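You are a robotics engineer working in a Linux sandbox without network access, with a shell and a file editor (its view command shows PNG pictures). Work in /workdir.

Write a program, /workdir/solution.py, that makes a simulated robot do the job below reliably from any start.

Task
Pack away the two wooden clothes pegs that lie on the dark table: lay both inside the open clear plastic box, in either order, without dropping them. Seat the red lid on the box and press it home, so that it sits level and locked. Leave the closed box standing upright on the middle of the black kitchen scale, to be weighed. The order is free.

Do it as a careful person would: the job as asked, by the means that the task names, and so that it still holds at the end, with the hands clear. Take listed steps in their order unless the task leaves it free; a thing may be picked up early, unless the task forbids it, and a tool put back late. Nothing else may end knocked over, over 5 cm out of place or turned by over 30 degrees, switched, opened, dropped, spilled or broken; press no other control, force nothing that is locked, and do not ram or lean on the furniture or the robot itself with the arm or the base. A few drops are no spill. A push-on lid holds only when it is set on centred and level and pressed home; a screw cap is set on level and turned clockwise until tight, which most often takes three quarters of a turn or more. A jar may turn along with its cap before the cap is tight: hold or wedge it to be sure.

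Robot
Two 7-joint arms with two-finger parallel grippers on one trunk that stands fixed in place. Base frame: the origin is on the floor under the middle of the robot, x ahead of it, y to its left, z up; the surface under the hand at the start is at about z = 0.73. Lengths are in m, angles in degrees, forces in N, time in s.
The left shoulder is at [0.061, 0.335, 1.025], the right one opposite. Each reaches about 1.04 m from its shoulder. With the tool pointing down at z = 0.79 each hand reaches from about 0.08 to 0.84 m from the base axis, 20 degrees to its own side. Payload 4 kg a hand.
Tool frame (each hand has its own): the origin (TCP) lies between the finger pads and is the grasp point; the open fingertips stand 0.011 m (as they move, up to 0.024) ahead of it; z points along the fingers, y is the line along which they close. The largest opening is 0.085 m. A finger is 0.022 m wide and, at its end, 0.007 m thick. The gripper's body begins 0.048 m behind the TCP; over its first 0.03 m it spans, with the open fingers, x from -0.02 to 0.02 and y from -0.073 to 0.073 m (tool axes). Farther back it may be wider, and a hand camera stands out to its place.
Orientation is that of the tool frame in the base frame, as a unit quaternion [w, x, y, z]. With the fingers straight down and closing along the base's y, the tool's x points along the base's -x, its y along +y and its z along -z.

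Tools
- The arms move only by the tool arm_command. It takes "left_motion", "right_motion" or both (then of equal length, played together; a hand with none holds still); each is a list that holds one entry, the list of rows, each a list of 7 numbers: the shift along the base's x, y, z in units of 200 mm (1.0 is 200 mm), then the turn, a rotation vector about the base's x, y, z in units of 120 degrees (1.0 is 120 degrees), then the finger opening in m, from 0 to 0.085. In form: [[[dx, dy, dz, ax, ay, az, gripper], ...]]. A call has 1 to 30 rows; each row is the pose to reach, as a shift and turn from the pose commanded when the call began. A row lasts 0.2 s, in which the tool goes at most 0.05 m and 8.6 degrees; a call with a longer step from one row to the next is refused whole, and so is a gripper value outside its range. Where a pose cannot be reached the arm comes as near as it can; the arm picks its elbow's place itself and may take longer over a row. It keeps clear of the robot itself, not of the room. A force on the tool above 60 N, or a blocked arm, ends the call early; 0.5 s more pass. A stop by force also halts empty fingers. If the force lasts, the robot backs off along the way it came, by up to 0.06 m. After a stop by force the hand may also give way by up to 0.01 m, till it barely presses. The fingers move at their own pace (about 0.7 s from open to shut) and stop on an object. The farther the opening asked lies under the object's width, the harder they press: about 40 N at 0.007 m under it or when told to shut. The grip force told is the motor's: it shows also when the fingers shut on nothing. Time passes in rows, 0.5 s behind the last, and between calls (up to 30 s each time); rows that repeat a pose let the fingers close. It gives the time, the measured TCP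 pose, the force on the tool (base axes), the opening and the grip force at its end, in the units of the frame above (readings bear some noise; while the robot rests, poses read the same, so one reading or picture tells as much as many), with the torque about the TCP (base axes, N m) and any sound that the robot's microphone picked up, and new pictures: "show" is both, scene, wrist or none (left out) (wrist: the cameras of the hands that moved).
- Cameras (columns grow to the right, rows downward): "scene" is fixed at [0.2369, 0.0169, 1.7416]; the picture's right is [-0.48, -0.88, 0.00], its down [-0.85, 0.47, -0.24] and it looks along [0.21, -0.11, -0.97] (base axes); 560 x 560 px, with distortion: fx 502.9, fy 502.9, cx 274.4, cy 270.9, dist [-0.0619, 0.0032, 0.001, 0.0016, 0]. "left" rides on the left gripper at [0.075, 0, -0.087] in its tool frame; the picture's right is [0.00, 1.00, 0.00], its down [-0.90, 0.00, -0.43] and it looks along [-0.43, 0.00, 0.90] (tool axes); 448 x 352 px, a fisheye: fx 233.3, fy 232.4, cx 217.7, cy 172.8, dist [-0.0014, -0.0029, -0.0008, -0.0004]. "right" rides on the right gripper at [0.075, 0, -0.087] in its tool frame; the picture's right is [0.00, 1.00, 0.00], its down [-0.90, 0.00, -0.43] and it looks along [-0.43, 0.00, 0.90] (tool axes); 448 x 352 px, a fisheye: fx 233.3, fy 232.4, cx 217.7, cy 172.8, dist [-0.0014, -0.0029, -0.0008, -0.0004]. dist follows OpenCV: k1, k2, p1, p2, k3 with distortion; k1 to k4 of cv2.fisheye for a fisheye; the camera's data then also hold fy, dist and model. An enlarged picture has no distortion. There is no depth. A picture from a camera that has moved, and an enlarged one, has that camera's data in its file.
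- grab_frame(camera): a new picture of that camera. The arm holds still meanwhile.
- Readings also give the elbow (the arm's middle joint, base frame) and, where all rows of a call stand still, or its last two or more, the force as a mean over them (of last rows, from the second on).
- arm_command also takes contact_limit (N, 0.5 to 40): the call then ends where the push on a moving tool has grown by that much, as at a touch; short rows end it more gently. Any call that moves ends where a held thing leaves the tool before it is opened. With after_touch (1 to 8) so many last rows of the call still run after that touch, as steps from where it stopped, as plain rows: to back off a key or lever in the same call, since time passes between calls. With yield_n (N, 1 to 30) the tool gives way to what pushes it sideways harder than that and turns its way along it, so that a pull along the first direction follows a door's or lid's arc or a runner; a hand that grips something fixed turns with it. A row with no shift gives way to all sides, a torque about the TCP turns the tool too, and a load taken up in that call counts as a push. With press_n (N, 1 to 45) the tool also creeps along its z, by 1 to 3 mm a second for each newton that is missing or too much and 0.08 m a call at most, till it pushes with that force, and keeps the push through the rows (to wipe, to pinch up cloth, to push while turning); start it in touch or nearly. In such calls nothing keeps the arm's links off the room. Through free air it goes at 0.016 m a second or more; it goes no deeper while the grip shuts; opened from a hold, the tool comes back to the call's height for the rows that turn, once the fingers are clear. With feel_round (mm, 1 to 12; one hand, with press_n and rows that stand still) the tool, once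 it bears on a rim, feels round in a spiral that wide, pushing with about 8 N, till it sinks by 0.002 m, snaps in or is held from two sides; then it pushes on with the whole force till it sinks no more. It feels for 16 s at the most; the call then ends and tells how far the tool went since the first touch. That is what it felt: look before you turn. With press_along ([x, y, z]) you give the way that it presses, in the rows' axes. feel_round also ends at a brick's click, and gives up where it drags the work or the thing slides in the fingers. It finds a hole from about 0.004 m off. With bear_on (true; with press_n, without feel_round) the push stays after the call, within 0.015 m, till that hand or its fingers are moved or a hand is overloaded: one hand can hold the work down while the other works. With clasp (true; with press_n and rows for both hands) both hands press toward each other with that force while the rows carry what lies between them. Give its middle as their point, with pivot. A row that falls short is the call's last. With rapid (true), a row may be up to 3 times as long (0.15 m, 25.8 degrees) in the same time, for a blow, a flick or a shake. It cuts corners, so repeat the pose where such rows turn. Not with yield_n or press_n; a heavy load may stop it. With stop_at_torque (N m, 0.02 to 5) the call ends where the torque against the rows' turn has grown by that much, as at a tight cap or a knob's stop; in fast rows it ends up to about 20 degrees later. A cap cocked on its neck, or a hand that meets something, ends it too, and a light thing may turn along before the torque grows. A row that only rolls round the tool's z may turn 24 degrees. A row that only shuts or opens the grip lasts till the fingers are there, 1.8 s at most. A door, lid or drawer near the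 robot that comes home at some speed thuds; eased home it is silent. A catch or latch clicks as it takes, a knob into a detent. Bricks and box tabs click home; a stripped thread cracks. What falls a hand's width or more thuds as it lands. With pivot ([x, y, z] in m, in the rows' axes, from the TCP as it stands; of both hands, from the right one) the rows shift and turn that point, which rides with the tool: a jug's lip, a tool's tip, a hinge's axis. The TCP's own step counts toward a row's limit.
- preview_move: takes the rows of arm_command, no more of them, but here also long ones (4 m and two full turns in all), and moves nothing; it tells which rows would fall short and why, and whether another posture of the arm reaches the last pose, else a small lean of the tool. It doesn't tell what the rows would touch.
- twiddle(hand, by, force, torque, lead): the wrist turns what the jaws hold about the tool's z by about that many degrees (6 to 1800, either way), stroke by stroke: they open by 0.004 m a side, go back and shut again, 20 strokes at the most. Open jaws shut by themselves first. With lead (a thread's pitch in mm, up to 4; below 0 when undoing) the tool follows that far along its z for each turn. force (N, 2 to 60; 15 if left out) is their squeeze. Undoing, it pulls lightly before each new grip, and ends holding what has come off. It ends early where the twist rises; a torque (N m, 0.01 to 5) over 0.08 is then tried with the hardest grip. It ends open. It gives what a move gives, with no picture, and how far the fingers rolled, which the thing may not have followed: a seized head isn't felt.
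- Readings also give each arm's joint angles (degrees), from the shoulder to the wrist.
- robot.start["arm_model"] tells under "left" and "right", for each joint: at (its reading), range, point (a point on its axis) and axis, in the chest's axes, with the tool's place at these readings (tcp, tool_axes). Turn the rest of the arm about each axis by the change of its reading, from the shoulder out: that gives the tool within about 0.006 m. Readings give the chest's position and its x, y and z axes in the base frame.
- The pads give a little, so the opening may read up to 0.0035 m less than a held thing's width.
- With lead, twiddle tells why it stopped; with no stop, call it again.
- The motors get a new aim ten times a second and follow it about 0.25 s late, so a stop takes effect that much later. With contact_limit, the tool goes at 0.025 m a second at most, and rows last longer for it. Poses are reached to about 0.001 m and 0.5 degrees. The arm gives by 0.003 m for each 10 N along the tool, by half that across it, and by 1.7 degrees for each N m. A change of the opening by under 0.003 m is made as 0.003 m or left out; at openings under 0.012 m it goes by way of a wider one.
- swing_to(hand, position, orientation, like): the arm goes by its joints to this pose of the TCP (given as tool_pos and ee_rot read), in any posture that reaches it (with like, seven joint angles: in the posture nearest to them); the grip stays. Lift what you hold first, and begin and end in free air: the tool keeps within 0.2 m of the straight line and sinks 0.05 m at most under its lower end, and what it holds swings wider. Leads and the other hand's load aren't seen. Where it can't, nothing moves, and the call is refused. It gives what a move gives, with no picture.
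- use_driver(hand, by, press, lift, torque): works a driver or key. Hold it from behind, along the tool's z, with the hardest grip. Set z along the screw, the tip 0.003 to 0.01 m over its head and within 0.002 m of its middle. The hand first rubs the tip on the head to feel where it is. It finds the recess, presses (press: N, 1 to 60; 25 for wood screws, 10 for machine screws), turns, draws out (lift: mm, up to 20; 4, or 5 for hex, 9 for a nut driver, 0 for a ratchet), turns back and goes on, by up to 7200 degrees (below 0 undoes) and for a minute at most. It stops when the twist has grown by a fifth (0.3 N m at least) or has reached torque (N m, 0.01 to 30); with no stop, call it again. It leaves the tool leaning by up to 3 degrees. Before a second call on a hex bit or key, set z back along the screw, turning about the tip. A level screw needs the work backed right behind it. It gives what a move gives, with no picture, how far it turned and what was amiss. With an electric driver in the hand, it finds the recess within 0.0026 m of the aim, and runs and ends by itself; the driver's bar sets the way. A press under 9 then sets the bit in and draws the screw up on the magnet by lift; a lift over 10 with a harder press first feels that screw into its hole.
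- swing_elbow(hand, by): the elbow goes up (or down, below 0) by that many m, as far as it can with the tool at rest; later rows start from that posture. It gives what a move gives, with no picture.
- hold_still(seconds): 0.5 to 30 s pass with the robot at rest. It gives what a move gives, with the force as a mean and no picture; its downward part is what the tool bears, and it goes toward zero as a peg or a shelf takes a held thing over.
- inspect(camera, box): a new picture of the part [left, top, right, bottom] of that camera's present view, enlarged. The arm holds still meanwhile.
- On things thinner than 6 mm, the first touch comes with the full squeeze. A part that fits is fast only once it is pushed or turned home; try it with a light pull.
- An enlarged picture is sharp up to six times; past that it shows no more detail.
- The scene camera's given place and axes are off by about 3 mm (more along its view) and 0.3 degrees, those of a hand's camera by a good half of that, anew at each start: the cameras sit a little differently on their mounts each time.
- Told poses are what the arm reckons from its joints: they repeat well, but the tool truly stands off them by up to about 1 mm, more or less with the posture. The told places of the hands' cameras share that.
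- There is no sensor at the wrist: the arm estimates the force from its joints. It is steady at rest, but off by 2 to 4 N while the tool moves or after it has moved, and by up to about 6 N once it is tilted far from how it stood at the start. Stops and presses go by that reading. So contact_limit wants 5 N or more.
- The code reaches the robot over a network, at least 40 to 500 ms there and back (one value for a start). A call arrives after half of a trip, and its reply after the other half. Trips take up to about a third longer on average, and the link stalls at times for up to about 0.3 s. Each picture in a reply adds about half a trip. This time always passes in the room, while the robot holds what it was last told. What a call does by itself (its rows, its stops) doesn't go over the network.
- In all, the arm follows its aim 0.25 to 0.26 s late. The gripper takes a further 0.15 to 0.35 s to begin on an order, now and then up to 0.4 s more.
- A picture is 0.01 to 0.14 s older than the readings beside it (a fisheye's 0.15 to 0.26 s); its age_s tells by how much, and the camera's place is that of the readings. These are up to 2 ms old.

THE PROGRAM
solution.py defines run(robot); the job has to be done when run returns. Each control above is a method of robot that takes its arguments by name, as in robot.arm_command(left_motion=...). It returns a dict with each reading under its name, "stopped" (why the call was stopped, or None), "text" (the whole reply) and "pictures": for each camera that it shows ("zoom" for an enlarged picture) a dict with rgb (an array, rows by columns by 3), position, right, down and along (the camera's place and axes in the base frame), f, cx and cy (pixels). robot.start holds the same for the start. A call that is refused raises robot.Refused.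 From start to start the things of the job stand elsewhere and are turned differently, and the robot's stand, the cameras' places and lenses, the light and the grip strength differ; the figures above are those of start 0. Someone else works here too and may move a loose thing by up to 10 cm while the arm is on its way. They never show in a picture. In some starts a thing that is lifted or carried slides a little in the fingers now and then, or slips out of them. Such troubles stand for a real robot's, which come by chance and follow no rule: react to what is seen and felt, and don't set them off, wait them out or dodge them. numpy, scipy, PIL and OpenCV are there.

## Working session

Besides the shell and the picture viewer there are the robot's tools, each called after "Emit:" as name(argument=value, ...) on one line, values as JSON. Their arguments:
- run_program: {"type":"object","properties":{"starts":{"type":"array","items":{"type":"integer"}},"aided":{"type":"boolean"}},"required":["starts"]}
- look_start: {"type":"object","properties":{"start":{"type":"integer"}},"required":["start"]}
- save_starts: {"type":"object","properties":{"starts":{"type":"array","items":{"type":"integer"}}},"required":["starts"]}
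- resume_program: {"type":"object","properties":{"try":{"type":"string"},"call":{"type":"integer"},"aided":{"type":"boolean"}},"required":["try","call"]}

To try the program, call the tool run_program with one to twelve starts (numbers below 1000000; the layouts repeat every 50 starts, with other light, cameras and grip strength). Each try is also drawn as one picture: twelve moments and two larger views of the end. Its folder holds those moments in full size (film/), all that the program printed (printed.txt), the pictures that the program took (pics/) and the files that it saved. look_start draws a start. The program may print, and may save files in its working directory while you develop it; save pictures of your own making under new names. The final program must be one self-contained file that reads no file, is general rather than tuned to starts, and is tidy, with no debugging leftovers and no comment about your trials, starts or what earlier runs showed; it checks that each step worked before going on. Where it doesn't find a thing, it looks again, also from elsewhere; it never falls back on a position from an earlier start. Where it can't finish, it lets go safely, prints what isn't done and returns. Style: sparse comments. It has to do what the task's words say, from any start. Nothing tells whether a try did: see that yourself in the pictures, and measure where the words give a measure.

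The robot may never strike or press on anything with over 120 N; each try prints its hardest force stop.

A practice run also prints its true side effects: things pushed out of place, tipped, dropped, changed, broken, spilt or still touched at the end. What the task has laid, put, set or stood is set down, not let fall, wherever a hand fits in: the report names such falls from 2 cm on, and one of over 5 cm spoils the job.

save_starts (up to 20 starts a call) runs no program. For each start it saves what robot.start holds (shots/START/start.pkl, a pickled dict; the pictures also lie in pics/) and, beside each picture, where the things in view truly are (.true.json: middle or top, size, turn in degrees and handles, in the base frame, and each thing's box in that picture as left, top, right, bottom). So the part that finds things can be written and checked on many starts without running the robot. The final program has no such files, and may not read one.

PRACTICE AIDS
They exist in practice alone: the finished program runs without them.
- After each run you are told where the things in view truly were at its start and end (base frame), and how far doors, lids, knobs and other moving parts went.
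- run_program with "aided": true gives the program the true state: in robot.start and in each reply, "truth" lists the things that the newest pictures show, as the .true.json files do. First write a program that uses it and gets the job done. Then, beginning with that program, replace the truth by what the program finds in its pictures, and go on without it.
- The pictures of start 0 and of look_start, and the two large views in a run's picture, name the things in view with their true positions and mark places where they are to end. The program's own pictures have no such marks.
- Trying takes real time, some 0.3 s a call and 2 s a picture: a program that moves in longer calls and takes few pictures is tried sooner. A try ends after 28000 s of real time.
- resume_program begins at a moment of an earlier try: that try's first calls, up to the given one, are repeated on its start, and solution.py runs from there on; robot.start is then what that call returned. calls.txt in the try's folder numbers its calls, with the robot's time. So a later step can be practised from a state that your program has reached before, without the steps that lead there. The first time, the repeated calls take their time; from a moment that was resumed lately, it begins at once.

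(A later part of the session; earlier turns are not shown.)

```bash
cd /workdir/dev && sed -n 421,900p job.py; cat debug.py; cat brief.py; cat lg.sh
```

```text
            hold = slid
        way = [compose(compose(seat, pose), hold) for pose in hooking(np.sign(hold.pos[1]))]
        arm.move(*way, step=0.002, contact_limit=8)
        if arm.touch_down(raised(way[-1], -0.004)) > 0.004:
            raise Setback("the lid rests on the rim")
        arm.let_go(0.012)

    def press_lid(self):
        arm = self.nearest_arm(self.lid)
        lid = sight_resting(self.look_down_on(self.lid, arm), LID, self.lid)
        self.askew = tilt_of(lid) > 3
        pose = Pose(at_height(lid.pos, self.lid.pos[2] + 0.037), arm.pose.rot)
        if not self.askew:
            arm.grip = 0.0
            arm.move(raised(pose, 0.03))
            if gap(sight(arm.view(), LID, lid).pos, lid.pos) > 0.008:
                raise Setback("a thing has moved from under the hand")
            self.askew = arm.touch_down(pose) > 0.0035
        for force in (20, 35):
            if not self.askew and not self.locked:
                arm.command([arm.pose] * 12, press_n=force)
                self.locked = any(arm.heard_snap for arm in self.arms)
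        arm.rise(0.06)
        self.askew = not self.locked
        if self.askew:
            raise Setback("the lid is not home")

    def remove_lid(self):
        plan = self.cheapest(self.rim_plans(LID, self.lid, self.lid_home, (0, 180), (90, 270)), LID, self.lid)
        arm, pose = plan.arm, compose(plan.goal, plan.hold)
        self.take(plan, LID, self.lid)
        arm.travel(raised(pose, 0.07), arm.pose.pos[2] + 0.03)
        arm.touch_down(pose)
        arm.let_go()

    def next_step(self):
        if not self.calibrated:
            return self.calibrate
        if self.covered and not self.locked:
            return self.remove_lid if self.askew else self.press_lid
        if not self.centred():
            return self.place_box
        if self.covered:
            return None
        if not self.counted:
            return self.count_pegs
        return self.pack_peg if self.packed < PEG_COUNT else self.seat_lid

    def finish(self):
        setbacks = 0
        for _ in range(MAX_STEPS):
            try:
                self.survey()
                step = self.next_step()
                if step is None:
                    return True
                step()
            except (Setback, self.robot.Refused) as trouble:
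                print(f"Setback: {trouble}")
                self.recover()
                setbacks += 1
                if setbacks == MAX_SETBACKS:
                    break
        for arm in self.arms:
            with suppress(Setback, self.robot.Refused):
                arm.park()
        return False

    def left_to_do(self):
        parts = {f"packing {PEG_COUNT - self.packed} of the pegs": self.packed == PEG_COUNT,
                 "locking the lid": self.locked,
                 "standing the box on the middle of the scale": self.box is not None and self.centred()}
        return ", ".join(part for part, done in parts.items() if not done) or "the final check"


def run(robot):
    job = Job(robot)
    print("Done." if job.finish() else f"Not done: {job.left_to_do()}.")


# ---- dev only
import pickle, time, traceback
np.set_printoptions(precision=4, suppress=True, linewidth=200)
LOG = open("log.txt", "w")
STATE = {"n": 0, "v": 0, "truth": []}
def log(*a): print(*a, file=LOG, flush=True)
def fmt(t):
    if t is None: return "None"
    return f"{np.round(t.pos,4)} y{yaw_of(t):.1f} t{tilt_of(t):.1f}" + (f" q{t.quality:.2f}" if hasattr(t, "quality") else "")
class Spy:
    def __init__(s, robot): s._r = robot; s.start = robot.start; s.Refused = robot.Refused
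    def __getattr__(s, name):
        def call(**kw):
            r = getattr(s._r, name)(**kw); STATE["n"] += 1
            if name == "arm_command":
                h = "left" if "left_motion" in kw else "right"
                extra = [l.replace("the force on the tool changed by as much as was asked; the commanded pose now lies on the row's line, as far along as", "TOUCH")[:150] for l in r["text"].split("\n") if not l.startswith(("left_", "right_", "chest", "time_s", "left joints", "right joints"))]
                e = Rotation.from_quat(np.roll(r[h + "_ee_rot"], -1)).as_euler("ZYX", degrees=True)
                log(f"  #{STATE['n']} t{r['time_s']} {h[0]} n{len(kw[h+'_motion'][0])} {r[h+'_tool_pos']} [{e[0]:.1f} {-e[1]:.1f} {wrap(e[2]-180):.1f}] F{np.round(r[h+'_force']).astype(int)} w{r[h+'_width']} J{np.round(r[h+'_joint angles']).astype(int)} E{np.round(r[h+'_elbow'],2)}", *extra)
            if name == "swing_to":
                h = kw["hand"]; log(f"  #{STATE['n']} t{r['time_s']} {h[0]} elbow {r[h+'_tool_pos']} J{np.round(r[h+'_joint angles']).astype(int)} E{np.round(r[h+'_elbow'],2)}", r["stopped"])
            t = r.get("truth")
            if t and name == "grab_frame":
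                t = t.get("things", t) if isinstance(t, dict) else t
                STATE["truth"] = t
                log("     TRUE", *[f"{x['name'][-3:]}{x['centre']} y{x['yaw']} t{x['tilt']}" for x in t if x["name"] in ("lid", "kit box", "clothes peg")])
            return r
        return call
_vi = View.__init__
def _init(s, picture, tool=None, opening=0.0):
    _vi(s, picture, tool, opening); s.n = STATE["v"]; STATE["v"] += 1
    pickle.dump((picture, None if tool is None else (tool.pos, tool.rot.as_quat()), opening, STATE["truth"]), open(f"v{s.n:02d}.pkl", "wb")); STATE["last"] = s
View.__init__ = _init
NAMES = {id(BOX): "box", id(LID): "lid", id(SCALE): "scale", id(PEG): "peg"}
def _wrap(name, before=None, after=None):
    f = getattr(Job, name)
    def g(s, *a, **k):
        if before: before(s, *a, **k)
        r = f(s, *a, **k)
        if after: after(s, r, *a, **k)
        return r
    g.__name__ = name
    setattr(Job, name, g)
_sight, _sl = sight, sight_level
def sight(v, sh, t):
    try: r = _sight(v, sh, t)
    except Setback:
        log(f"   sight v{v.n} {NAMES[id(sh)]} FAILED from {fmt(t)}"); raise
    log(f"   sight v{v.n} {NAMES[id(sh)]} {fmt(r)}"); return r
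def sight_level(v, sh, t):
    r = _sl(v, sh, t)
    if sh: log(f"      => {fmt(r)}")
    return r
_td = Arm.touch_down
def _td2(s, p):
    r = _td(s, p); log(f"   touch {r*1e3:.1f} z={s.pose.pos[2]}"); return r
Arm.touch_down = _td2
_wrap("take_stock", None, lambda s, r, vs: log(f" stock v{vs[-1].n} miss={r} scale {fmt(s.scale)} box {fmt(s.box)} lid {fmt(s.lid)} pegs", [fmt(p) for p in s.pegs], "packed", s.packed))
_wrap("cheapest", None, lambda s, r, *a: log(f"  plan {r.arm.name} cost {r.cost:.2f} hold {r.hold.pos} {r.hold.rot.as_euler('ZYX',degrees=True).round()} open {r.opening} goal {fmt(r.goal)}"))
_wrap("calibrate", None, lambda s, r: log("  calib", *[a.camera_shift for a in s.arms], s.scene_shift))
_wrap("next_step", None, lambda s, r: log("STEP", r and r.__name__))
_wrap("recover", lambda s: log("SETBACK", traceback.format_exc().strip().split("\n")[-1]))
_wa = box_load
def box_load(v, b):
    r = _wa(v, b); log(f"   load v{v.n} {r[0]:.2f}"); return r
def _cl(s, r, t):
    c = s.clutter; n = STATE["v"] - 1
    pickle.dump([(k.pos, k.rot.as_quat(), NAMES[id(sh)]) for k, sh in s.known()] + [s.scene.n], open(f"k{n:02d}.pkl", "wb")); log(f"   around v{n}")
_wrap("look_around", None, _cl)
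_wrap("cheapest", None, lambda s, r, p, sh, t: log(f"  clash {s.clash(sh, t, sweep(sh, t, r)):.2f} room {s.clutter.room(sweep(sh, t, r)).min():.3f}"))
MAX_SETBACKS = 5
_run = run
def run(robot):
    t0 = time.process_time()
    try: _run(Spy(robot))
    except Exception: log(traceback.format_exc()); print(traceback.format_exc()[-100:])
    log("cpu", time.process_time() - t0)
import sys,glob,re
for d in [d for r in sys.argv[1:] for d in sorted(glob.glob(f'/workdir/runs/{int(r):03d}_*'))]:
    o=d.split('/')[-1]+':'; last=''
    for l in open(d+'/log.txt'):
        w=l.split()
        if not w: continue
        if w[0].startswith('#'):
            last=w[0]
            if 'heard' in l: o+=' ♪'+l.split('heard:')[1].strip()[:12]
            if 'out of reach' in l: o+=' OOR'+last
        elif w[0]=='STEP': o+=' |'+w[1]
        elif w[0]=='SETBACK': o+=f' !!{last}:'+l.split(':',1)[1].strip()[:70]
        elif w[0]=='sight': o+=' '+(w[1]+'FAIL' if 'FAILED' in l else w[2][0]+w[-1][2:].lstrip('.').replace('00','99'))
        elif w[0]=='touch': o+=' T'+w[1]
        elif w[0]=='load': o+=' L'+w[2]
        elif w[0]=='stock': o+=' ['+('' if 'miss=None' in l else 'MISS '+w[3]+' '+w[1]+' ')+','.join(q[2:].replace('00','99') if q!='0.00' else '0' for q in re.findall(r' q(\d\.\d\d)',l))+']'
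        elif w[0]=='plan': o+=' '+w[1][0].upper()
        elif w[0]=='clash' and float(w[1])>0: o+=f'(c{w[1]} r{w[3]})'
        elif w[0]=='around': o+=' @'+w[1]
        elif w[0]=='Traceback': o+=' CRASH'
    print(o,last)
#!/bin/bash
# lg.sh run start from to
awk -v a=$3 -v b=$4 '/^  #/{n=substr($1,2)+0} n>=a&&n<=b' /workdir/runs/$(printf %03d $1)_start$2/log.txt | sed -E 's/ J\[[^]]*\] E\[[^]]*\]//; s/ t[0-9]+\.[0-9] ([lr]) / \1 /; s/; the commanded pose.*//; s/ t0(\.0)?\b//g; s/ +/ /g; s/ the tool got//' | grep -v "=>" | cut -c1-${5:-200}
```

Emit:
run_program(starts=[21,22,25,29,30,31,32,33,34,35,36,38], aided=true)

```text
start 21: the program ran to its end; ended at 335 s after 192 calls; force stops 0; side effects: none; picture: runs/020_start21/film.png
truly, at the start (base frame, m): clothes peg middle [0.864, -0.157, 0.735], turned 164.0 degrees; kit box middle [0.632, -0.138, 0.76], turned -20.0 degrees; clothes peg middle [0.747, -0.255, 0.735], turned 173.0 degrees; kitchen scale pan top [0.591, 0.08, 0.748], turned -90.0 degrees; white spray button middle [0.613, -0.405, 0.839], slid to -0.0 (shut 0.0, open 0.005); white spray head middle [0.613, -0.405, 0.807], turned 70.0 degrees; pink spray button middle [0.682, -0.431, 0.837], slid to -0.0 (shut 0.0, open 0.005); pink spray head middle [0.682, -0.431, 0.805], turned -140.0 degrees; white-topped spray bottle middle [0.613, -0.405, 0.777], turned 70.0 degrees; dip tube of the white head middle [0.612, -0.401, 0.756], turned to -0.1 degrees (shut -32.0, open 32.0); kitchen scale middle [0.573, 0.08, 0.739], turned -90.0 degrees; purple spray button middle [0.739, -0.423, 0.837], slid to -0.0 (shut 0.0, open 0.005); kitchen scale tare button middle [0.487, 0.025, 0.749], slid to -0.0 (shut 0.0,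 open 0.002); purple spray head middle [0.739, -0.423, 0.805], turned -30.0 degrees; pink-topped spray bottle middle [0.682, -0.431, 0.776], turned -140.0 degrees; dip tube of the pink head middle [0.685, -0.43, 0.756], turned to -0.1 degrees (shut -32.0, open 32.0)
truly, at the end (base frame, m): clothes peg middle [0.576, 0.077, 0.757], turned -132.0 degrees; kit box middle [0.592, 0.075, 0.778], turned 0.0 degrees; clothes peg middle [0.611, 0.075, 0.757], turned -132.0 degrees; kitchen scale pan top [0.591, 0.08, 0.748], turned -90.0 degrees; white spray button middle [0.613, -0.405, 0.839], slid to -0.0 (shut 0.0, open 0.005); white spray head middle [0.613, -0.405, 0.807], turned 70.0 degrees; white-topped spray bottle middle [0.613, -0.405, 0.777], turned 70.0 degrees; dip tube of the white head middle [0.612, -0.401, 0.756], turned to -0.1 degrees (shut -32.0, open 32.0); pink spray button middle [0.682, -0.431, 0.837], slid to -0.0 (shut 0.0, open 0.005); pink spray head middle [0.682, -0.431, 0.805], turned -140.0 degrees; blue spray button middle [0.693, 0.4, 0.837], slid to -0.0 (shut 0.0, open 0.005); sponge middle [0.64, 0.57, 0.746]; blue spray head middle [0.693, 0.4, 0.805], turned 0.0 degrees; pink-topped spray bottle middle [0.682, -0.431, 0.776], turned -140.0 degrees; purple spray button middle [0.739, -0.423, 0.837], slid to -0.0 (shut 0.0, open 0.005); dip tube of the pink head middle [0.685, -0.43, 0.756], turned to -0.1 degrees (shut -32.0, open 32.0)
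truly, parts that move: white spray button slides from 0 (shut) to 5 (open) mm: -0 at the start, -0 to -0 on the way, -0 at the end; pink spray button slides from 0 (shut) to 5 (open) mm: -0 at the start, -0 to -0 on the way, -0 at the end; dip tube of the white head turns from -32 (shut) to 32 (open) degrees: -0.1 at the start, -0.1 to -0.1 on the way, -0.1 at the end; purple spray button slides from 0 (shut) to 5 (open) mm: -0 at the start, -0 to -0 on the way, -0 at the end; kitchen scale tare button slides from 0 (shut) to 2 (open) mm: -0 at the start, -0 to -0 on the way, -0 at the end; dip tube of the pink head turns from -32 (shut) to 32 (open) degrees: -0.1 at the start, -0.1 to -0.1 on the way, -0.1 at the end; flip lid of the solution bottle turns from 0 (shut) to 150 (open) degrees: -0 at the start, -0 to -0 on the way, -0 at the end; blue spray button slides from 0 (shut) to 5 (open) mm: -0 at the start, -0 to -0 on the way, -0 at the end
Done.

start 22: the program ran to its end; ended at 393 s after 191 calls; force stops 0; side effects: none; picture: runs/020_start22/film.png
truly, at the start (base frame, m): clothes peg middle [0.771, -0.228, 0.735], turned 113.0 degrees; kit box middle [0.411, -0.3, 0.76], turned 149.0 degrees; clothes peg middle [0.807, -0.097, 0.735], turned -5.0 degrees; kitchen scale pan top [0.461, 0.03, 0.748], turned -90.0 degrees; white spray button middle [0.612, -0.455, 0.839], slid to -0.0 (shut 0.0, open 0.005); white spray head middle [0.612, -0.455, 0.807], turned 70.0 degrees; pink spray button middle [0.682, -0.482, 0.837], slid to -0.0 (shut 0.0, open 0.005); white-topped spray bottle middle [0.612, -0.455, 0.777], turned 70.0 degrees; pink spray head middle [0.682, -0.482, 0.805], turned -140.0 degrees; purple spray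 button middle [0.739, -0.473, 0.837], slid to -0.0 (shut 0.0, open 0.005); kitchen scale middle [0.443, 0.03, 0.739], turned -90.0 degrees; pink-topped spray bottle middle [0.682, -0.482, 0.776], turned -140.0 degrees; purple spray head middle [0.739, -0.473, 0.805], turned -30.0 degrees; kitchen scale tare button middle [0.357, -0.025, 0.749], slid to -0.0 (shut 0.0, open 0.002); purple-topped spray bottle middle [0.739, -0.473, 0.776], turned -30.0 degrees; blue spray button middle [0.563, 0.35, 0.837], slid to -0.0 (shut 0.0, open 0.005)
truly, at the end (base frame, m): clothes peg middle [0.444, 0.035, 0.757], turned -129.0 degrees; kit box middle [0.463, 0.034, 0.778], turned -180.0 degrees; clothes peg middle [0.482, 0.035, 0.757], turned 48.0 degrees; kitchen scale pan top [0.461, 0.03, 0.748], turned -90.0 degrees; white spray button middle [0.612, -0.455, 0.839], slid to -0.0 (shut 0.0, open 0.005); blue spray button middle [0.563, 0.35, 0.837], slid to -0.0 (shut 0.0, open 0.005); white spray head middle [0.612, -0.455, 0.807], turned 70.0 degrees; blue spray head middle [0.563, 0.35, 0.805], turned 0.0 degrees; white-topped spray bottle middle [0.612, -0.455, 0.777], turned 70.0 degrees; blue-topped spray bottle middle [0.563, 0.35, 0.776], turned 0.0 degrees; dip tube of the white head middle [0.612, -0.451, 0.756], turned to -0.1 degrees (shut -32.0, open 32.0); pink spray button middle [0.682, -0.482, 0.837], slid to -0.0 (shut 0.0, open 0.005); pink spray head middle [0.682, -0.482, 0.805], turned -140.0 degrees; green spray button middle [0.673, 0.37, 0.839], slid to -0.0 (shut 0.0, open 0.005); green spray head middle [0.673, 0.37, 0.807], turned -120.0 degrees; sponge middle [0.64, 0.52, 0.746]
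truly, parts that move: white spray button slides from 0 (shut) to 5 (open) mm: -0 at the start, -0 to -0 on the way, -0 at the end; pink spray button slides from 0 (shut) to 5 (open) mm: -0 at the start, -0 to -0 on the way, -0 at the end; purple spray button slides from 0 (shut) to 5 (open) mm: -0 at the start, -0 to -0 on the way, -0 at the end; kitchen scale tare button slides from 0 (shut) to 2 (open) mm: -0 at the start, -0 to -0 on the way, -0 at the end; blue spray button slides from 0 (shut) to 5 (open) mm: -0 at the start, -0 to -0 on the way, -0 at the end; green spray button slides from 0 (shut) to 5 (open) mm: -0 at the start, -0 to -0 on the way, -0 at the end; dip tube of the white head turns from -32 (shut) to 32 (open) degrees: -0.1 at the start, -0.1 to -0.1 on the way, -0.1 at the end; dip tube of the pink head turns from -32 (shut) to 32 (open) degrees: -0.1 at the start, -0.1 to -0.1 on the way, -0.1 at the end
Done.

start 25: the program ran to its end; ended at 348 s after 172 calls; force stops 0; side effects: none; picture: runs/020_start25/film.png
truly, at the start (base frame, m): clothes peg middle [0.632, 0.133, 0.735], turned 29.0 degrees; kit box middle [0.494, -0.313, 0.76], turned 76.0 degrees; clothes peg middle [0.603, -0.013, 0.735], turned -48.0 degrees; kitchen scale pan top [0.446, 0.08, 0.748], turned -90.0 degrees; white spray button middle [0.612, -0.405, 0.839], slid to -0.0 (shut 0.0, open 0.005); white spray head middle [0.612, -0.405, 0.807], turned 70.0 degrees; pink spray button middle [0.682, -0.432, 0.837], slid to -0.0 (shut 0.0, open 0.005); kitchen scale middle [0.428, 0.08, 0.739], turned -90.0 degrees; white-topped spray bottle middle [0.612, -0.405, 0.777], turned 70.0 degrees; pink spray head middle [0.682, -0.432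, 0.805], turned -140.0 degrees; kitchen scale tare button middle [0.342, 0.025, 0.749], slid to -0.0 (shut 0.0, open 0.002); blue spray button middle [0.548, 0.4, 0.837], slid to -0.0 (shut 0.0, open 0.005); lid middle [0.36, 0.28, 0.738], turned 180.0 degrees; purple spray button middle [0.739, -0.423, 0.837], slid to -0.0 (shut 0.0, open 0.005); blue spray head middle [0.548, 0.4, 0.805], turned 0.0 degrees; purple spray head middle [0.739, -0.423, 0.805], turned -30.0 degrees
truly, at the end (base frame, m): clothes peg middle [0.462, 0.083, 0.757], turned 47.0 degrees; kit box middle [0.445, 0.083, 0.778], turned -1.0 degrees; clothes peg middle [0.427, 0.085, 0.757], turned 48.0 degrees; kitchen scale pan top [0.446, 0.08, 0.748], turned -90.0 degrees; blue spray button middle [0.548, 0.4, 0.837], slid to -0.0 (shut 0.0, open 0.005); blue spray head middle [0.548, 0.4, 0.805], turned 0.0 degrees; white spray button middle [0.612, -0.405, 0.839], slid to -0.0 (shut 0.0, open 0.005); white spray head middle [0.612, -0.405, 0.807], turned 70.0 degrees; blue-topped spray bottle middle [0.548, 0.4, 0.776], turned 0.0 degrees; green spray button middle [0.658, 0.42, 0.839], slid to -0.0 (shut 0.0, open 0.005); white-topped spray bottle middle [0.612, -0.405, 0.777], turned 70.0 degrees; green spray head middle [0.658, 0.42, 0.807], turned -120.0 degrees; dip tube of the white head middle [0.612, -0.401, 0.756], turned to -0.1 degrees (shut -32.0, open 32.0); pink spray button middle [0.682, -0.432, 0.837], slid to -0.0 (shut 0.0, open 0.005); pink spray head middle [0.682, -0.432, 0.805], turned -140.0 degrees; sponge middle [0.64, 0.57, 0.746]
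truly, parts that move: white spray button slides from 0 (shut) to 5 (open) mm: -0 at the start, -0 to -0 on the way, -0 at the end; pink spray button slides from 0 (shut) to 5 (open) mm: -0 at the start, -0 to -0 on the way, -0 at the end; kitchen scale tare button slides from 0 (shut) to 2 (open) mm: -0 at the start, -0 to -0 on the way, -0 at the end; blue spray button slides from 0 (shut) to 5 (open) mm: -0 at the start, -0 to -0 on the way, -0 at the end; purple spray button slides from 0 (shut) to 5 (open) mm: -0 at the start, -0 to -0 on the way, -0 at the end; green spray button slides from 0 (shut) to 5 (open) mm: -0 at the start, -0 to -0 on the way, -0 at the end; dip tube of the white head turns from -32 (shut) to 32 (open) degrees: -0.1 at the start, -0.1 to -0.1 on the way, -0.1 at the end; dip tube of the green head turns from -32 (shut) to 32 (open) degrees: -0.1 at the start, -0.1 to -0.1 on the way, -0.1 at the end
Done.

start 29: the program ran to its end; ended at 332 s after 185 calls; force stops 0; side effects: none; picture: runs/020_start29/film.png
truly, at the start (base frame, m): clothes peg middle [0.685, -0.014, 0.735], turned 124.0 degrees; kit box middle [0.556, -0.285, 0.76], turned -151.0 degrees; clothes peg middle [0.72, -0.238, 0.735], turned -122.0 degrees; kitchen scale pan top [0.426, -0.02, 0.748], turned -90.0 degrees; white spray button middle [0.612, -0.505, 0.839], slid to -0.0 (shut 0.0, open 0.005); white spray head middle [0.612, -0.505, 0.807], turned 70.0 degrees; blue spray button middle [0.528, 0.3, 0.837], slid to -0.0 (shut 0.0, open 0.005); kitchen scale middle [0.408, -0.02, 0.739], turned -90.0 degrees; white-topped spray bottle middle [0.612, -0.505, 0.777], turned 70.0 degrees; blue spray head middle [0.528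, 0.3, 0.805], turned 0.0 degrees; pink spray button middle [0.682, -0.532, 0.837], slid to -0.0 (shut 0.0, open 0.005); kitchen scale tare button middle [0.322, -0.075, 0.749], slid to -0.0 (shut 0.0, open 0.002); lid middle [0.36, 0.18, 0.738], turned 180.0 degrees; pink spray head middle [0.682, -0.532, 0.805], turned -140.0 degrees; green spray button middle [0.638, 0.32, 0.839], slid to -0.0 (shut 0.0, open 0.005); blue-topped spray bottle middle [0.528, 0.3, 0.776], turned 0.0 degrees
truly, at the end (base frame, m): clothes peg middle [0.405, -0.017, 0.757], turned 49.0 degrees; kit box middle [0.424, -0.016, 0.778], turned -180.0 degrees; clothes peg middle [0.444, -0.014, 0.757], turned -132.0 degrees; kitchen scale pan top [0.426, -0.02, 0.748], turned -90.0 degrees; white spray button middle [0.612, -0.505, 0.839], slid to -0.0 (shut 0.0, open 0.005); blue spray button middle [0.528, 0.3, 0.837], slid to -0.0 (shut 0.0, open 0.005); white spray head middle [0.612, -0.505, 0.807], turned 70.0 degrees; blue spray head middle [0.528, 0.3, 0.805], turned 0.0 degrees; white-topped spray bottle middle [0.612, -0.505, 0.777], turned 70.0 degrees; blue-topped spray bottle middle [0.528, 0.3, 0.776], turned 0.0 degrees; dip tube of the white head middle [0.612, -0.501, 0.756], turned to -0.1 degrees (shut -32.0, open 32.0); green spray button middle [0.638, 0.32, 0.839], slid to -0.0 (shut 0.0, open 0.005); pink spray button middle [0.682, -0.532, 0.837], slid to -0.0 (shut 0.0, open 0.005); green spray head middle [0.638, 0.32, 0.807], turned -120.0 degrees; pink spray head middle [0.682, -0.532, 0.805], turned -140.0 degrees; green-topped spray bottle middle [0.638, 0.32, 0.777], turned -120.0 degrees
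truly, parts that move: white spray button slides from 0 (shut) to 5 (open) mm: -0 at the start, -0 to -0 on the way, -0 at the end; blue spray button slides from 0 (shut) to 5 (open) mm: -0 at the start, -0 to -0 on the way, -0 at the end; pink spray button slides from 0 (shut) to 5 (open) mm: -0 at the start, -0 to -0 on the way, -0 at the end; kitchen scale tare button slides from 0 (shut) to 2 (open) mm: -0 at the start, -0 to -0 on the way, -0 at the end; green spray button slides from 0 (shut) to 5 (open) mm: -0 at the start, -0 to -0 on the way, -0 at the end; purple spray button slides from 0 (shut) to 5 (open) mm: -0 at the start, -0 to -0 on the way, -0 at the end; dip tube of the white head turns from -32 (shut) to 32 (open) degrees: -0.1 at the start, -0.1 to -0.1 on the way, -0.1 at the end; dip tube of the blue head turns from -32 (shut) to 32 (open) degrees: -0.1 at the start, -0.1 to -0.1 on the way, -0.1 at the end
Setback: a thing is not where it was
Done.

start 30: the program ran to its end; ended at 319 s after 166 calls; force stops 0; side effects: none; picture: runs/020_start30/film.png
truly, at the start (base frame, m): clothes peg middle [0.71, -0.185, 0.735], turned -22.0 degrees; kit box middle [0.454, -0.378, 0.76], turned 67.0 degrees; clothes peg middle [0.777, -0.363, 0.735], turned -24.0 degrees; kitchen scale pan top [0.562, -0.02, 0.748], turned -90.0 degrees; white spray button middle [0.612, -0.505, 0.839], slid to -0.0 (shut 0.0, open 0.005); kitchen scale middle [0.544, -0.02, 0.739], turned -90.0 degrees; white spray head middle [0.612, -0.505, 0.807], turned 70.0 degrees; kitchen scale tare button middle [0.458, -0.075, 0.749], slid to -0.0 (shut 0.0, open 0.002); pink spray button middle [0.682, -0.532, 0.837], slid to -0.0 (shut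 0.0, open 0.005); white-topped spray bottle middle [0.612, -0.505, 0.777], turned 70.0 degrees; pink spray head middle [0.682, -0.532, 0.805], turned -140.0 degrees; blue spray button middle [0.664, 0.3, 0.837], slid to -0.0 (shut 0.0, open 0.005); purple spray button middle [0.739, -0.523, 0.837], slid to -0.0 (shut 0.0, open 0.005); blue spray head middle [0.664, 0.3, 0.805], turned 0.0 degrees; purple spray head middle [0.739, -0.523, 0.805], turned -30.0 degrees; lid middle [0.36, 0.18, 0.738], turned 180.0 degrees
truly, at the end (base frame, m): clothes peg middle [0.583, -0.015, 0.757], turned 48.0 degrees; kit box middle [0.563, -0.016, 0.778], turned 0.0 degrees; clothes peg middle [0.544, -0.017, 0.757], turned 48.0 degrees; kitchen scale pan top [0.562, -0.02, 0.748], turned -90.0 degrees; white spray button middle [0.612, -0.505, 0.839], slid to -0.0 (shut 0.0, open 0.005); white spray head middle [0.612, -0.505, 0.807], turned 70.0 degrees; white-topped spray bottle middle [0.612, -0.505, 0.777], turned 70.0 degrees; dip tube of the white head middle [0.612, -0.501, 0.756], turned to -0.1 degrees (shut -32.0, open 32.0); pink spray button middle [0.682, -0.532, 0.837], slid to -0.0 (shut 0.0, open 0.005); pink spray head middle [0.682, -0.532, 0.805], turned -140.0 degrees; pink-topped spray bottle middle [0.682, -0.532, 0.776], turned -140.0 degrees
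truly, parts that move: white spray button slides from 0 (shut) to 5 (open) mm: -0 at the start, -0 to -0 on the way, -0 at the end; kitchen scale tare button slides from 0 (shut) to 2 (open) mm: -0 at the start, -0 to -0 on the way, -0 at the end; pink spray button slides from 0 (shut) to 5 (open) mm: -0 at the start, -0 to -0 on the way, -0 at the end; blue spray button slides from 0 (shut) to 5 (open) mm: -0 at the start, -0 to -0 on the way, -0 at the end; purple spray button slides from 0 (shut) to 5 (open) mm: -0 at the start, -0 to -0 on the way, -0 at the end; green spray button slides from 0 (shut) to 5 (open) mm: -0 at the start, -0 to -0 on the way, -0 at the end; dip tube of the white head turns from -32 (shut) to 32 (open) degrees: -0.1 at the start, -0.1 to -0.1 on the way, -0.1 at the end; dip tube of the green head turns from -32 (shut) to 32 (open) degrees: -0.1 at the start, -0.1 to -0.1 on the way, -0.1 at the end
Done.

start 31: the program ran to its end; ended at 365 s after 193 calls; force stops 0; side effects: none; picture: runs/020_start31/film.png
truly, at the start (base frame, m): clothes peg middle [0.659, -0.256, 0.735], turned 96.0 degrees; kit box middle [0.542, -0.275, 0.76], turned -26.0 degrees; clothes peg middle [0.836, -0.06, 0.735], turned -30.0 degrees; kitchen scale pan top [0.468, -0.003, 0.748], turned -90.0 degrees; white spray button middle [0.562, -0.455, 0.839], slid to -0.0 (shut 0.0, open 0.005); white spray head middle [0.562, -0.455, 0.807], turned 70.0 degrees; pink spray button middle [0.632, -0.482, 0.837], slid to -0.0 (shut 0.0, open 0.005); pink spray head middle [0.632, -0.482, 0.805], turned -140.0 degrees; purple spray button middle [0.689, -0.473, 0.837], slid to -0.0 (shut 0.0, open 0.005); white-topped spray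 bottle middle [0.562, -0.455, 0.777], turned 70.0 degrees; purple spray head middle [0.689, -0.473, 0.805], turned -30.0 degrees; pink-topped spray bottle middle [0.632, -0.482, 0.776], turned -140.0 degrees; flip lid of the solution bottle middle [0.794, -0.489, 0.893], turned to -0.0 degrees (shut 0.0, open 150.0); purple-topped spray bottle middle [0.689, -0.473, 0.776], turned -30.0 degrees; teal cap middle [0.794, -0.489, 0.883], turned 160.0 degrees; kitchen scale tare button middle [0.364, -0.058, 0.749], slid to -0.0 (shut 0.0, open 0.002)
truly, at the end (base frame, m): clothes peg middle [0.488, 0.0, 0.757], turned 46.0 degrees; kit box middle [0.469, 0.0, 0.778], turned -2.0 degrees; clothes peg middle [0.452, 0.003, 0.757], turned 48.0 degrees; kitchen scale pan top [0.468, -0.003, 0.748], turned -90.0 degrees; white spray button middle [0.562, -0.455, 0.839], slid to -0.0 (shut 0.0, open 0.005); white spray head middle [0.562, -0.455, 0.807], turned 70.0 degrees; white-topped spray bottle middle [0.562, -0.455, 0.777], turned 70.0 degrees; pink spray button middle [0.632, -0.482, 0.837], slid to -0.0 (shut 0.0, open 0.005); blue spray button middle [0.57, 0.317, 0.837], slid to -0.0 (shut 0.0, open 0.005); pink spray head middle [0.632, -0.482, 0.805], turned -140.0 degrees; blue spray head middle [0.57, 0.317, 0.805], turned 0.0 degrees; pink-topped spray bottle middle [0.632, -0.482, 0.776], turned -140.0 degrees; purple spray button middle [0.689, -0.473, 0.837], slid to -0.0 (shut 0.0, open 0.005); blue-topped spray bottle middle [0.57, 0.317, 0.776], turned 0.0 degrees; purple spray head middle [0.689, -0.473, 0.805], turned -30.0 degrees; dip tube of the pink head middle [0.635, -0.48, 0.756], turned to -0.1 degrees (shut -32.0, open 32.0)
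truly, parts that move: white spray button slides from 0 (shut) to 5 (open) mm: -0 at the start, -0 to -0 on the way, -0 at the end; pink spray button slides from 0 (shut) to 5 (open) mm: -0 at the start, -0 to -0 on the way, -0 at the end; purple spray button slides from 0 (shut) to 5 (open) mm: -0 at the start, -0 to -0 on the way, -0 at the end; flip lid of the solution bottle turns from 0 (shut) to 150 (open) degrees: -0 at the start, -0 to -0 on the way, -0 at the end; kitchen scale tare button slides from 0 (shut) to 2 (open) mm: -0 at the start, -0 to -0 on the way, -0 at the end; blue spray button slides from 0 (shut) to 5 (open) mm: -0 at the start, -0 to -0 on the way, -0 at the end; green spray button slides from 0 (shut) to 5 (open) mm: -0 at the start, -0 to -0 on the way, -0 at the end; dip tube of the white head turns from -32 (shut) to 32 (open) degrees: -0.1 at the start, -0.1 to -0.1 on the way, -0.1 at the end
Done.

start 32: the program ran to its end; ended at 338 s after 191 calls; force stops 0; side effects: none; picture: runs/020_start32/film.png
truly, at the start (base frame, m): clothes peg middle [0.849, 0.005, 0.735], turned 145.0 degrees; kit box middle [0.367, -0.333, 0.76], turned -47.0 degrees; clothes peg middle [0.712, -0.189, 0.735], turned 88.0 degrees; kitchen scale pan top [0.473, 0.08, 0.748], turned -90.0 degrees; white spray button middle [0.612, -0.405, 0.839], slid to -0.0 (shut 0.0, open 0.005); white spray head middle [0.612, -0.405, 0.807], turned 70.0 degrees; pink spray button middle [0.682, -0.432, 0.837], slid to -0.0 (shut 0.0, open 0.005); pink spray head middle [0.682, -0.432, 0.805], turned -140.0 degrees; white-topped spray bottle middle [0.612, -0.405, 0.777], turned 70.0 degrees; purple spray button middle [0.739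, -0.423, 0.837], slid to -0.0 (shut 0.0, open 0.005); purple spray head middle [0.739, -0.423, 0.805], turned -30.0 degrees; pink-topped spray bottle middle [0.682, -0.432, 0.776], turned -140.0 degrees; kitchen scale middle [0.455, 0.08, 0.739], turned -90.0 degrees; purple-topped spray bottle middle [0.739, -0.423, 0.776], turned -30.0 degrees; kitchen scale tare button middle [0.369, 0.025, 0.749], slid to -0.0 (shut 0.0, open 0.002); flip lid of the solution bottle middle [0.844, -0.439, 0.893], turned to -0.0 degrees (shut 0.0, open 150.0)
truly, at the end (base frame, m): clothes peg middle [0.457, 0.086, 0.757], turned -131.0 degrees; kit box middle [0.474, 0.084, 0.778], turned 179.0 degrees; clothes peg middle [0.493, 0.084, 0.757], turned 47.0 degrees; kitchen scale pan top [0.473, 0.08, 0.748], turned -90.0 degrees; blue spray button middle [0.575, 0.4, 0.837], slid to -0.0 (shut 0.0, open 0.005); white spray button middle [0.612, -0.405, 0.839], slid to -0.0 (shut 0.0, open 0.005); blue spray head middle [0.575, 0.4, 0.805], turned 0.0 degrees; white spray head middle [0.612, -0.405, 0.807], turned 70.0 degrees; blue-topped spray bottle middle [0.575, 0.4, 0.776], turned 0.0 degrees; white-topped spray bottle middle [0.612, -0.405, 0.777], turned 70.0 degrees; dip tube of the white head middle [0.612, -0.401, 0.756], turned to -0.1 degrees (shut -32.0, open 32.0); pink spray button middle [0.682, -0.432, 0.837], slid to -0.0 (shut 0.0, open 0.005); pink spray head middle [0.682, -0.432, 0.805], turned -140.0 degrees; green spray button middle [0.685, 0.42, 0.839], slid to -0.0 (shut 0.0, open 0.005); green spray head middle [0.685, 0.42, 0.807], turned -120.0 degrees; sponge middle [0.64, 0.57, 0.746]
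truly, parts that move: white spray button slides from 0 (shut) to 5 (open) mm: -0 at the start, -0 to -0 on the way, -0 at the end; pink spray button slides from 0 (shut) to 5 (open) mm: -0 at the start, -0 to -0 on the way, -0 at the end; purple spray button slides from 0 (shut) to 5 (open) mm: -0 at the start, -0 to -0 on the way, -0 at the end; kitchen scale tare button slides from 0 (shut) to 2 (open) mm: -0 at the start, -0 to -0 on the way, -0 at the end; flip lid of the solution bottle turns from 0 (shut) to 150 (open) degrees: -0 at the start, -0 to -0 on the way, -0 at the end; blue spray button slides from 0 (shut) to 5 (open) mm: -0 at the start, -0 to -0 on the way, -0 at the end; green spray button slides from 0 (shut) to 5 (open) mm: -0 at the start, -0 to -0 on the way, -0 at the end; dip tube of the white head turns from -32 (shut) to 32 (open) degrees: -0.1 at the start, -0.1 to -0.1 on the way, -0.1 at the end
Done.

start 33: the program ran to its end; ended at 337 s after 186 calls; force stops 0; side effects: none; picture: runs/020_start33/film.png
truly, at the start (base frame, m): clothes peg middle [0.745, -0.01, 0.735], turned -29.0 degrees; kit box middle [0.498, -0.174, 0.76], turned 133.0 degrees; clothes peg middle [0.677, -0.137, 0.735], turned 162.0 degrees; kitchen scale pan top [0.547, 0.03, 0.748], turned -90.0 degrees; blue spray button middle [0.649, 0.35, 0.837], slid to -0.0 (shut 0.0, open 0.005); blue spray head middle [0.649, 0.35, 0.805], turned 0.0 degrees; kitchen scale middle [0.529, 0.03, 0.739], turned -90.0 degrees; lid middle [0.36, 0.23, 0.738], turned 180.0 degrees; blue-topped spray bottle middle [0.649, 0.35, 0.776], turned 0.0 degrees; kitchen scale tare button middle [0.443, -0.025, 0.749], slid to -0.0 (shut 0.0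, open 0.002); green spray button middle [0.759, 0.37, 0.839], slid to -0.0 (shut 0.0, open 0.005); green spray head middle [0.759, 0.37, 0.807], turned -120.0 degrees; white spray button middle [0.612, -0.455, 0.839], slid to -0.0 (shut 0.0, open 0.005); green-topped spray bottle middle [0.759, 0.37, 0.777], turned -120.0 degrees; white spray head middle [0.612, -0.455, 0.807], turned 70.0 degrees; folded duster middle [0.849, 0.185, 0.741], its own corners [[0.926, 0.266, 0.733], [0.916, 0.269, 0.739], [0.91, 0.281, 0.742], [0.927, 0.26, 0.75]], 27% lying open
truly, at the end (base frame, m): clothes peg middle [0.561, 0.024, 0.757], turned 48.0 degrees; kit box middle [0.546, 0.026, 0.778], turned 179.0 degrees; clothes peg middle [0.529, 0.028, 0.757], turned -133.0 degrees; kitchen scale pan top [0.547, 0.03, 0.748], turned -90.0 degrees; white spray button middle [0.612, -0.455, 0.839], slid to -0.0 (shut 0.0, open 0.005); white spray head middle [0.612, -0.455, 0.807], turned 70.0 degrees; white-topped spray bottle middle [0.612, -0.455, 0.777], turned 70.0 degrees; dip tube of the white head middle [0.612, -0.451, 0.756], turned to -0.1 degrees (shut -32.0, open 32.0); pink spray button middle [0.682, -0.482, 0.837], slid to -0.0 (shut 0.0, open 0.005); blue spray button middle [0.649, 0.35, 0.837], slid to -0.0 (shut 0.0, open 0.005); pink spray head middle [0.682, -0.482, 0.805], turned -140.0 degrees; blue spray head middle [0.649, 0.35, 0.805], turned 0.0 degrees; sponge middle [0.64, 0.52, 0.746]; pink-topped spray bottle middle [0.682, -0.482, 0.776], turned -140.0 degrees; blue-topped spray bottle middle [0.649, 0.35, 0.776], turned 0.0 degrees; dip tube of the pink head middle [0.685, -0.48, 0.756], turned to -0.1 degrees (shut -32.0, open 32.0)
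truly, parts that move: blue spray button slides from 0 (shut) to 5 (open) mm: -0 at the start, -0 to -0 on the way, -0 at the end; kitchen scale tare button slides from 0 (shut) to 2 (open) mm: -0 at the start, -0 to -0 on the way, -0 at the end; green spray button slides from 0 (shut) to 5 (open) mm: -0 at the start, -0 to -0 on the way, -0 at the end; white spray button slides from 0 (shut) to 5 (open) mm: -0 at the start, -0 to -0 on the way, -0 at the end; dip tube of the white head turns from -32 (shut) to 32 (open) degrees: -0.1 at the start, -0.1 to -0.1 on the way, -0.1 at the end; pink spray button slides from 0 (shut) to 5 (open) mm: -0 at the start, -0 to -0 on the way, -0 at the end; dip tube of the green head turns from -32 (shut) to 32 (open) degrees: -0.1 at the start, -0.1 to -0.1 on the way, -0.1 at the end; dip tube of the pink head turns from -32 (shut) to 32 (open) degrees: -0.1 at the start, -0.1 to -0.1 on the way, -0.1 at the end
Setback: a thing is not where it was
Done.

start 34: the program ran to its end; ended at 406 s after 191 calls; force stops 0; side effects: none; picture: runs/020_start34/film.png
truly, at the start (base frame, m): clothes peg middle [0.823, -0.135, 0.735], turned 70.0 degrees; kit box middle [0.447, -0.242, 0.76], turned -41.0 degrees; clothes peg middle [0.51, -0.394, 0.735], turned 78.0 degrees; kitchen scale pan top [0.467, 0.03, 0.748], turned -90.0 degrees; white spray button middle [0.662, -0.455, 0.839], slid to -0.0 (shut 0.0, open 0.005); white spray head middle [0.662, -0.455, 0.807], turned 70.0 degrees; kitchen scale middle [0.449, 0.03, 0.739], turned -90.0 degrees; blue spray button middle [0.569, 0.35, 0.837], slid to -0.0 (shut 0.0, open 0.005); blue spray head middle [0.569, 0.35, 0.805], turned 0.0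 degrees; lid middle [0.41, 0.23, 0.738], turned 180.0 degrees; white-topped spray bottle middle [0.662, -0.455, 0.777], turned 70.0 degrees; pink spray button middle [0.732, -0.482, 0.837], slid to -0.0 (shut 0.0, open 0.005); dip tube of the white head middle [0.662, -0.451, 0.756], turned to -0.1 degrees (shut -32.0, open 32.0); kitchen scale tare button middle [0.363, -0.025, 0.749], slid to -0.0 (shut 0.0, open 0.002); pink spray head middle [0.732, -0.482, 0.805], turned -140.0 degrees; blue-topped spray bottle middle [0.569, 0.35, 0.776], turned 0.0 degrees
truly, at the end (base frame, m): clothes peg middle [0.446, 0.037, 0.757], turned 46.0 degrees; kit box middle [0.465, 0.034, 0.778], turned 176.0 degrees; clothes peg middle [0.483, 0.033, 0.757], turned 44.0 degrees; kitchen scale pan top [0.467, 0.03, 0.748], turned -90.0 degrees; blue spray button middle [0.569, 0.35, 0.837], slid to -0.0 (shut 0.0, open 0.005); blue spray head middle [0.569, 0.35, 0.805], turned 0.0 degrees; white spray button middle [0.662, -0.455, 0.839], slid to -0.0 (shut 0.0, open 0.005); white spray head middle [0.662, -0.455, 0.807], turned 70.0 degrees; blue-topped spray bottle middle [0.569, 0.35, 0.776], turned 0.0 degrees; green spray button middle [0.679, 0.37, 0.839], slid to -0.0 (shut 0.0, open 0.005); white-topped spray bottle middle [0.662, -0.455, 0.777], turned 70.0 degrees; green spray head middle [0.679, 0.37, 0.807], turned -120.0 degrees; dip tube of the white head middle [0.662, -0.451, 0.756], turned to -0.1 degrees (shut -32.0, open 32.0); pink spray button middle [0.732, -0.482, 0.837], slid to -0.0 (shut 0.0, open 0.005); pink spray head middle [0.732, -0.482, 0.805], turned -140.0 degrees
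truly, parts that move: white spray button slides from 0 (shut) to 5 (open) mm: -0 at the start, -0 to -0 on the way, -0 at the end; blue spray button slides from 0 (shut) to 5 (open) mm: -0 at the start, -0 to -0 on the way, -0 at the end; pink spray button slides from 0 (shut) to 5 (open) mm: -0 at the start, -0 to -0 on the way, -0 at the end; dip tube of the white head turns from -32 (shut) to 32 (open) degrees: -0.1 at the start, -0.1 to -0.1 on the way, -0.1 at the end; kitchen scale tare button slides from 0 (shut) to 2 (open) mm: -0 at the start, -0 to -0 on the way, -0 at the end; purple spray button slides from 0 (shut) to 5 (open) mm: -0 at the start, -0 to -0 on the way, -0 at the end; green spray button slides from 0 (shut) to 5 (open) mm: -0 at the start, -0 to -0 on the way, -0 at the end; dip tube of the green head turns from -32 (shut) to 32 (open) degrees: -0.1 at the start, -0.1 to -0.1 on the way, -0.1 at the end
Done.

start 35: the program ran to its end; ended at 588 s after 292 calls; force stops 0; side effects: none; picture: runs/020_start35/film.png
truly, at the start (base frame, m): clothes peg middle [0.772, -0.074, 0.735], turned 81.0 degrees; kit box middle [0.433, -0.235, 0.76], turned 128.0 degrees; clothes peg middle [0.681, 0.046, 0.735], turned 48.0 degrees; kitchen scale pan top [0.411, 0.08, 0.748], turned -90.0 degrees; white spray button middle [0.612, -0.405, 0.839], slid to -0.0 (shut 0.0, open 0.005); white spray head middle [0.612, -0.405, 0.807], turned 70.0 degrees; kitchen scale middle [0.393, 0.08, 0.739], turned -90.0 degrees; pink spray button middle [0.682, -0.432, 0.837], slid to -0.0 (shut 0.0, open 0.005); white-topped spray bottle middle [0.612, -0.405, 0.777], turned 70.0 degrees; pink spray head middle [0.682, -0.432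, 0.805], turned -140.0 degrees; blue spray button middle [0.513, 0.4, 0.837], slid to -0.0 (shut 0.0, open 0.005); kitchen scale tare button middle [0.307, 0.025, 0.749], slid to -0.0 (shut 0.0, open 0.002); purple spray button middle [0.739, -0.423, 0.837], slid to -0.0 (shut 0.0, open 0.005); lid middle [0.36, 0.28, 0.738], turned 180.0 degrees; blue spray head middle [0.513, 0.4, 0.805], turned 0.0 degrees; purple spray head middle [0.739, -0.423, 0.805], turned -30.0 degrees
truly, at the end (base frame, m): clothes peg middle [0.428, 0.077, 0.757], turned 47.0 degrees; kit box middle [0.41, 0.079, 0.778], turned 179.0 degrees; clothes peg middle [0.391, 0.078, 0.757], turned 49.0 degrees; kitchen scale pan top [0.411, 0.08, 0.748], turned -90.0 degrees; blue spray head middle [0.513, 0.4, 0.805], turned 0.0 degrees; white spray button middle [0.612, -0.405, 0.839], slid to -0.0 (shut 0.0, open 0.005); blue-topped spray bottle middle [0.513, 0.4, 0.776], turned 0.0 degrees; white spray head middle [0.612, -0.405, 0.807], turned 70.0 degrees; dip tube of the blue head middle [0.513, 0.404, 0.756], turned to -0.1 degrees (shut -32.0, open 32.0); white-topped spray bottle middle [0.612, -0.405, 0.777], turned 70.0 degrees; dip tube of the white head middle [0.612, -0.401, 0.756], turned to -0.1 degrees (shut -32.0, open 32.0); pink spray button middle [0.682, -0.432, 0.837], slid to -0.0 (shut 0.0, open 0.005); green-topped spray bottle middle [0.623, 0.42, 0.777], turned -120.0 degrees; pink spray head middle [0.682, -0.432, 0.805], turned -140.0 degrees; pink-topped spray bottle middle [0.682, -0.432, 0.776], turned -140.0 degrees; purple spray button middle [0.739, -0.423, 0.837], slid to -0.0 (shut 0.0, open 0.005)
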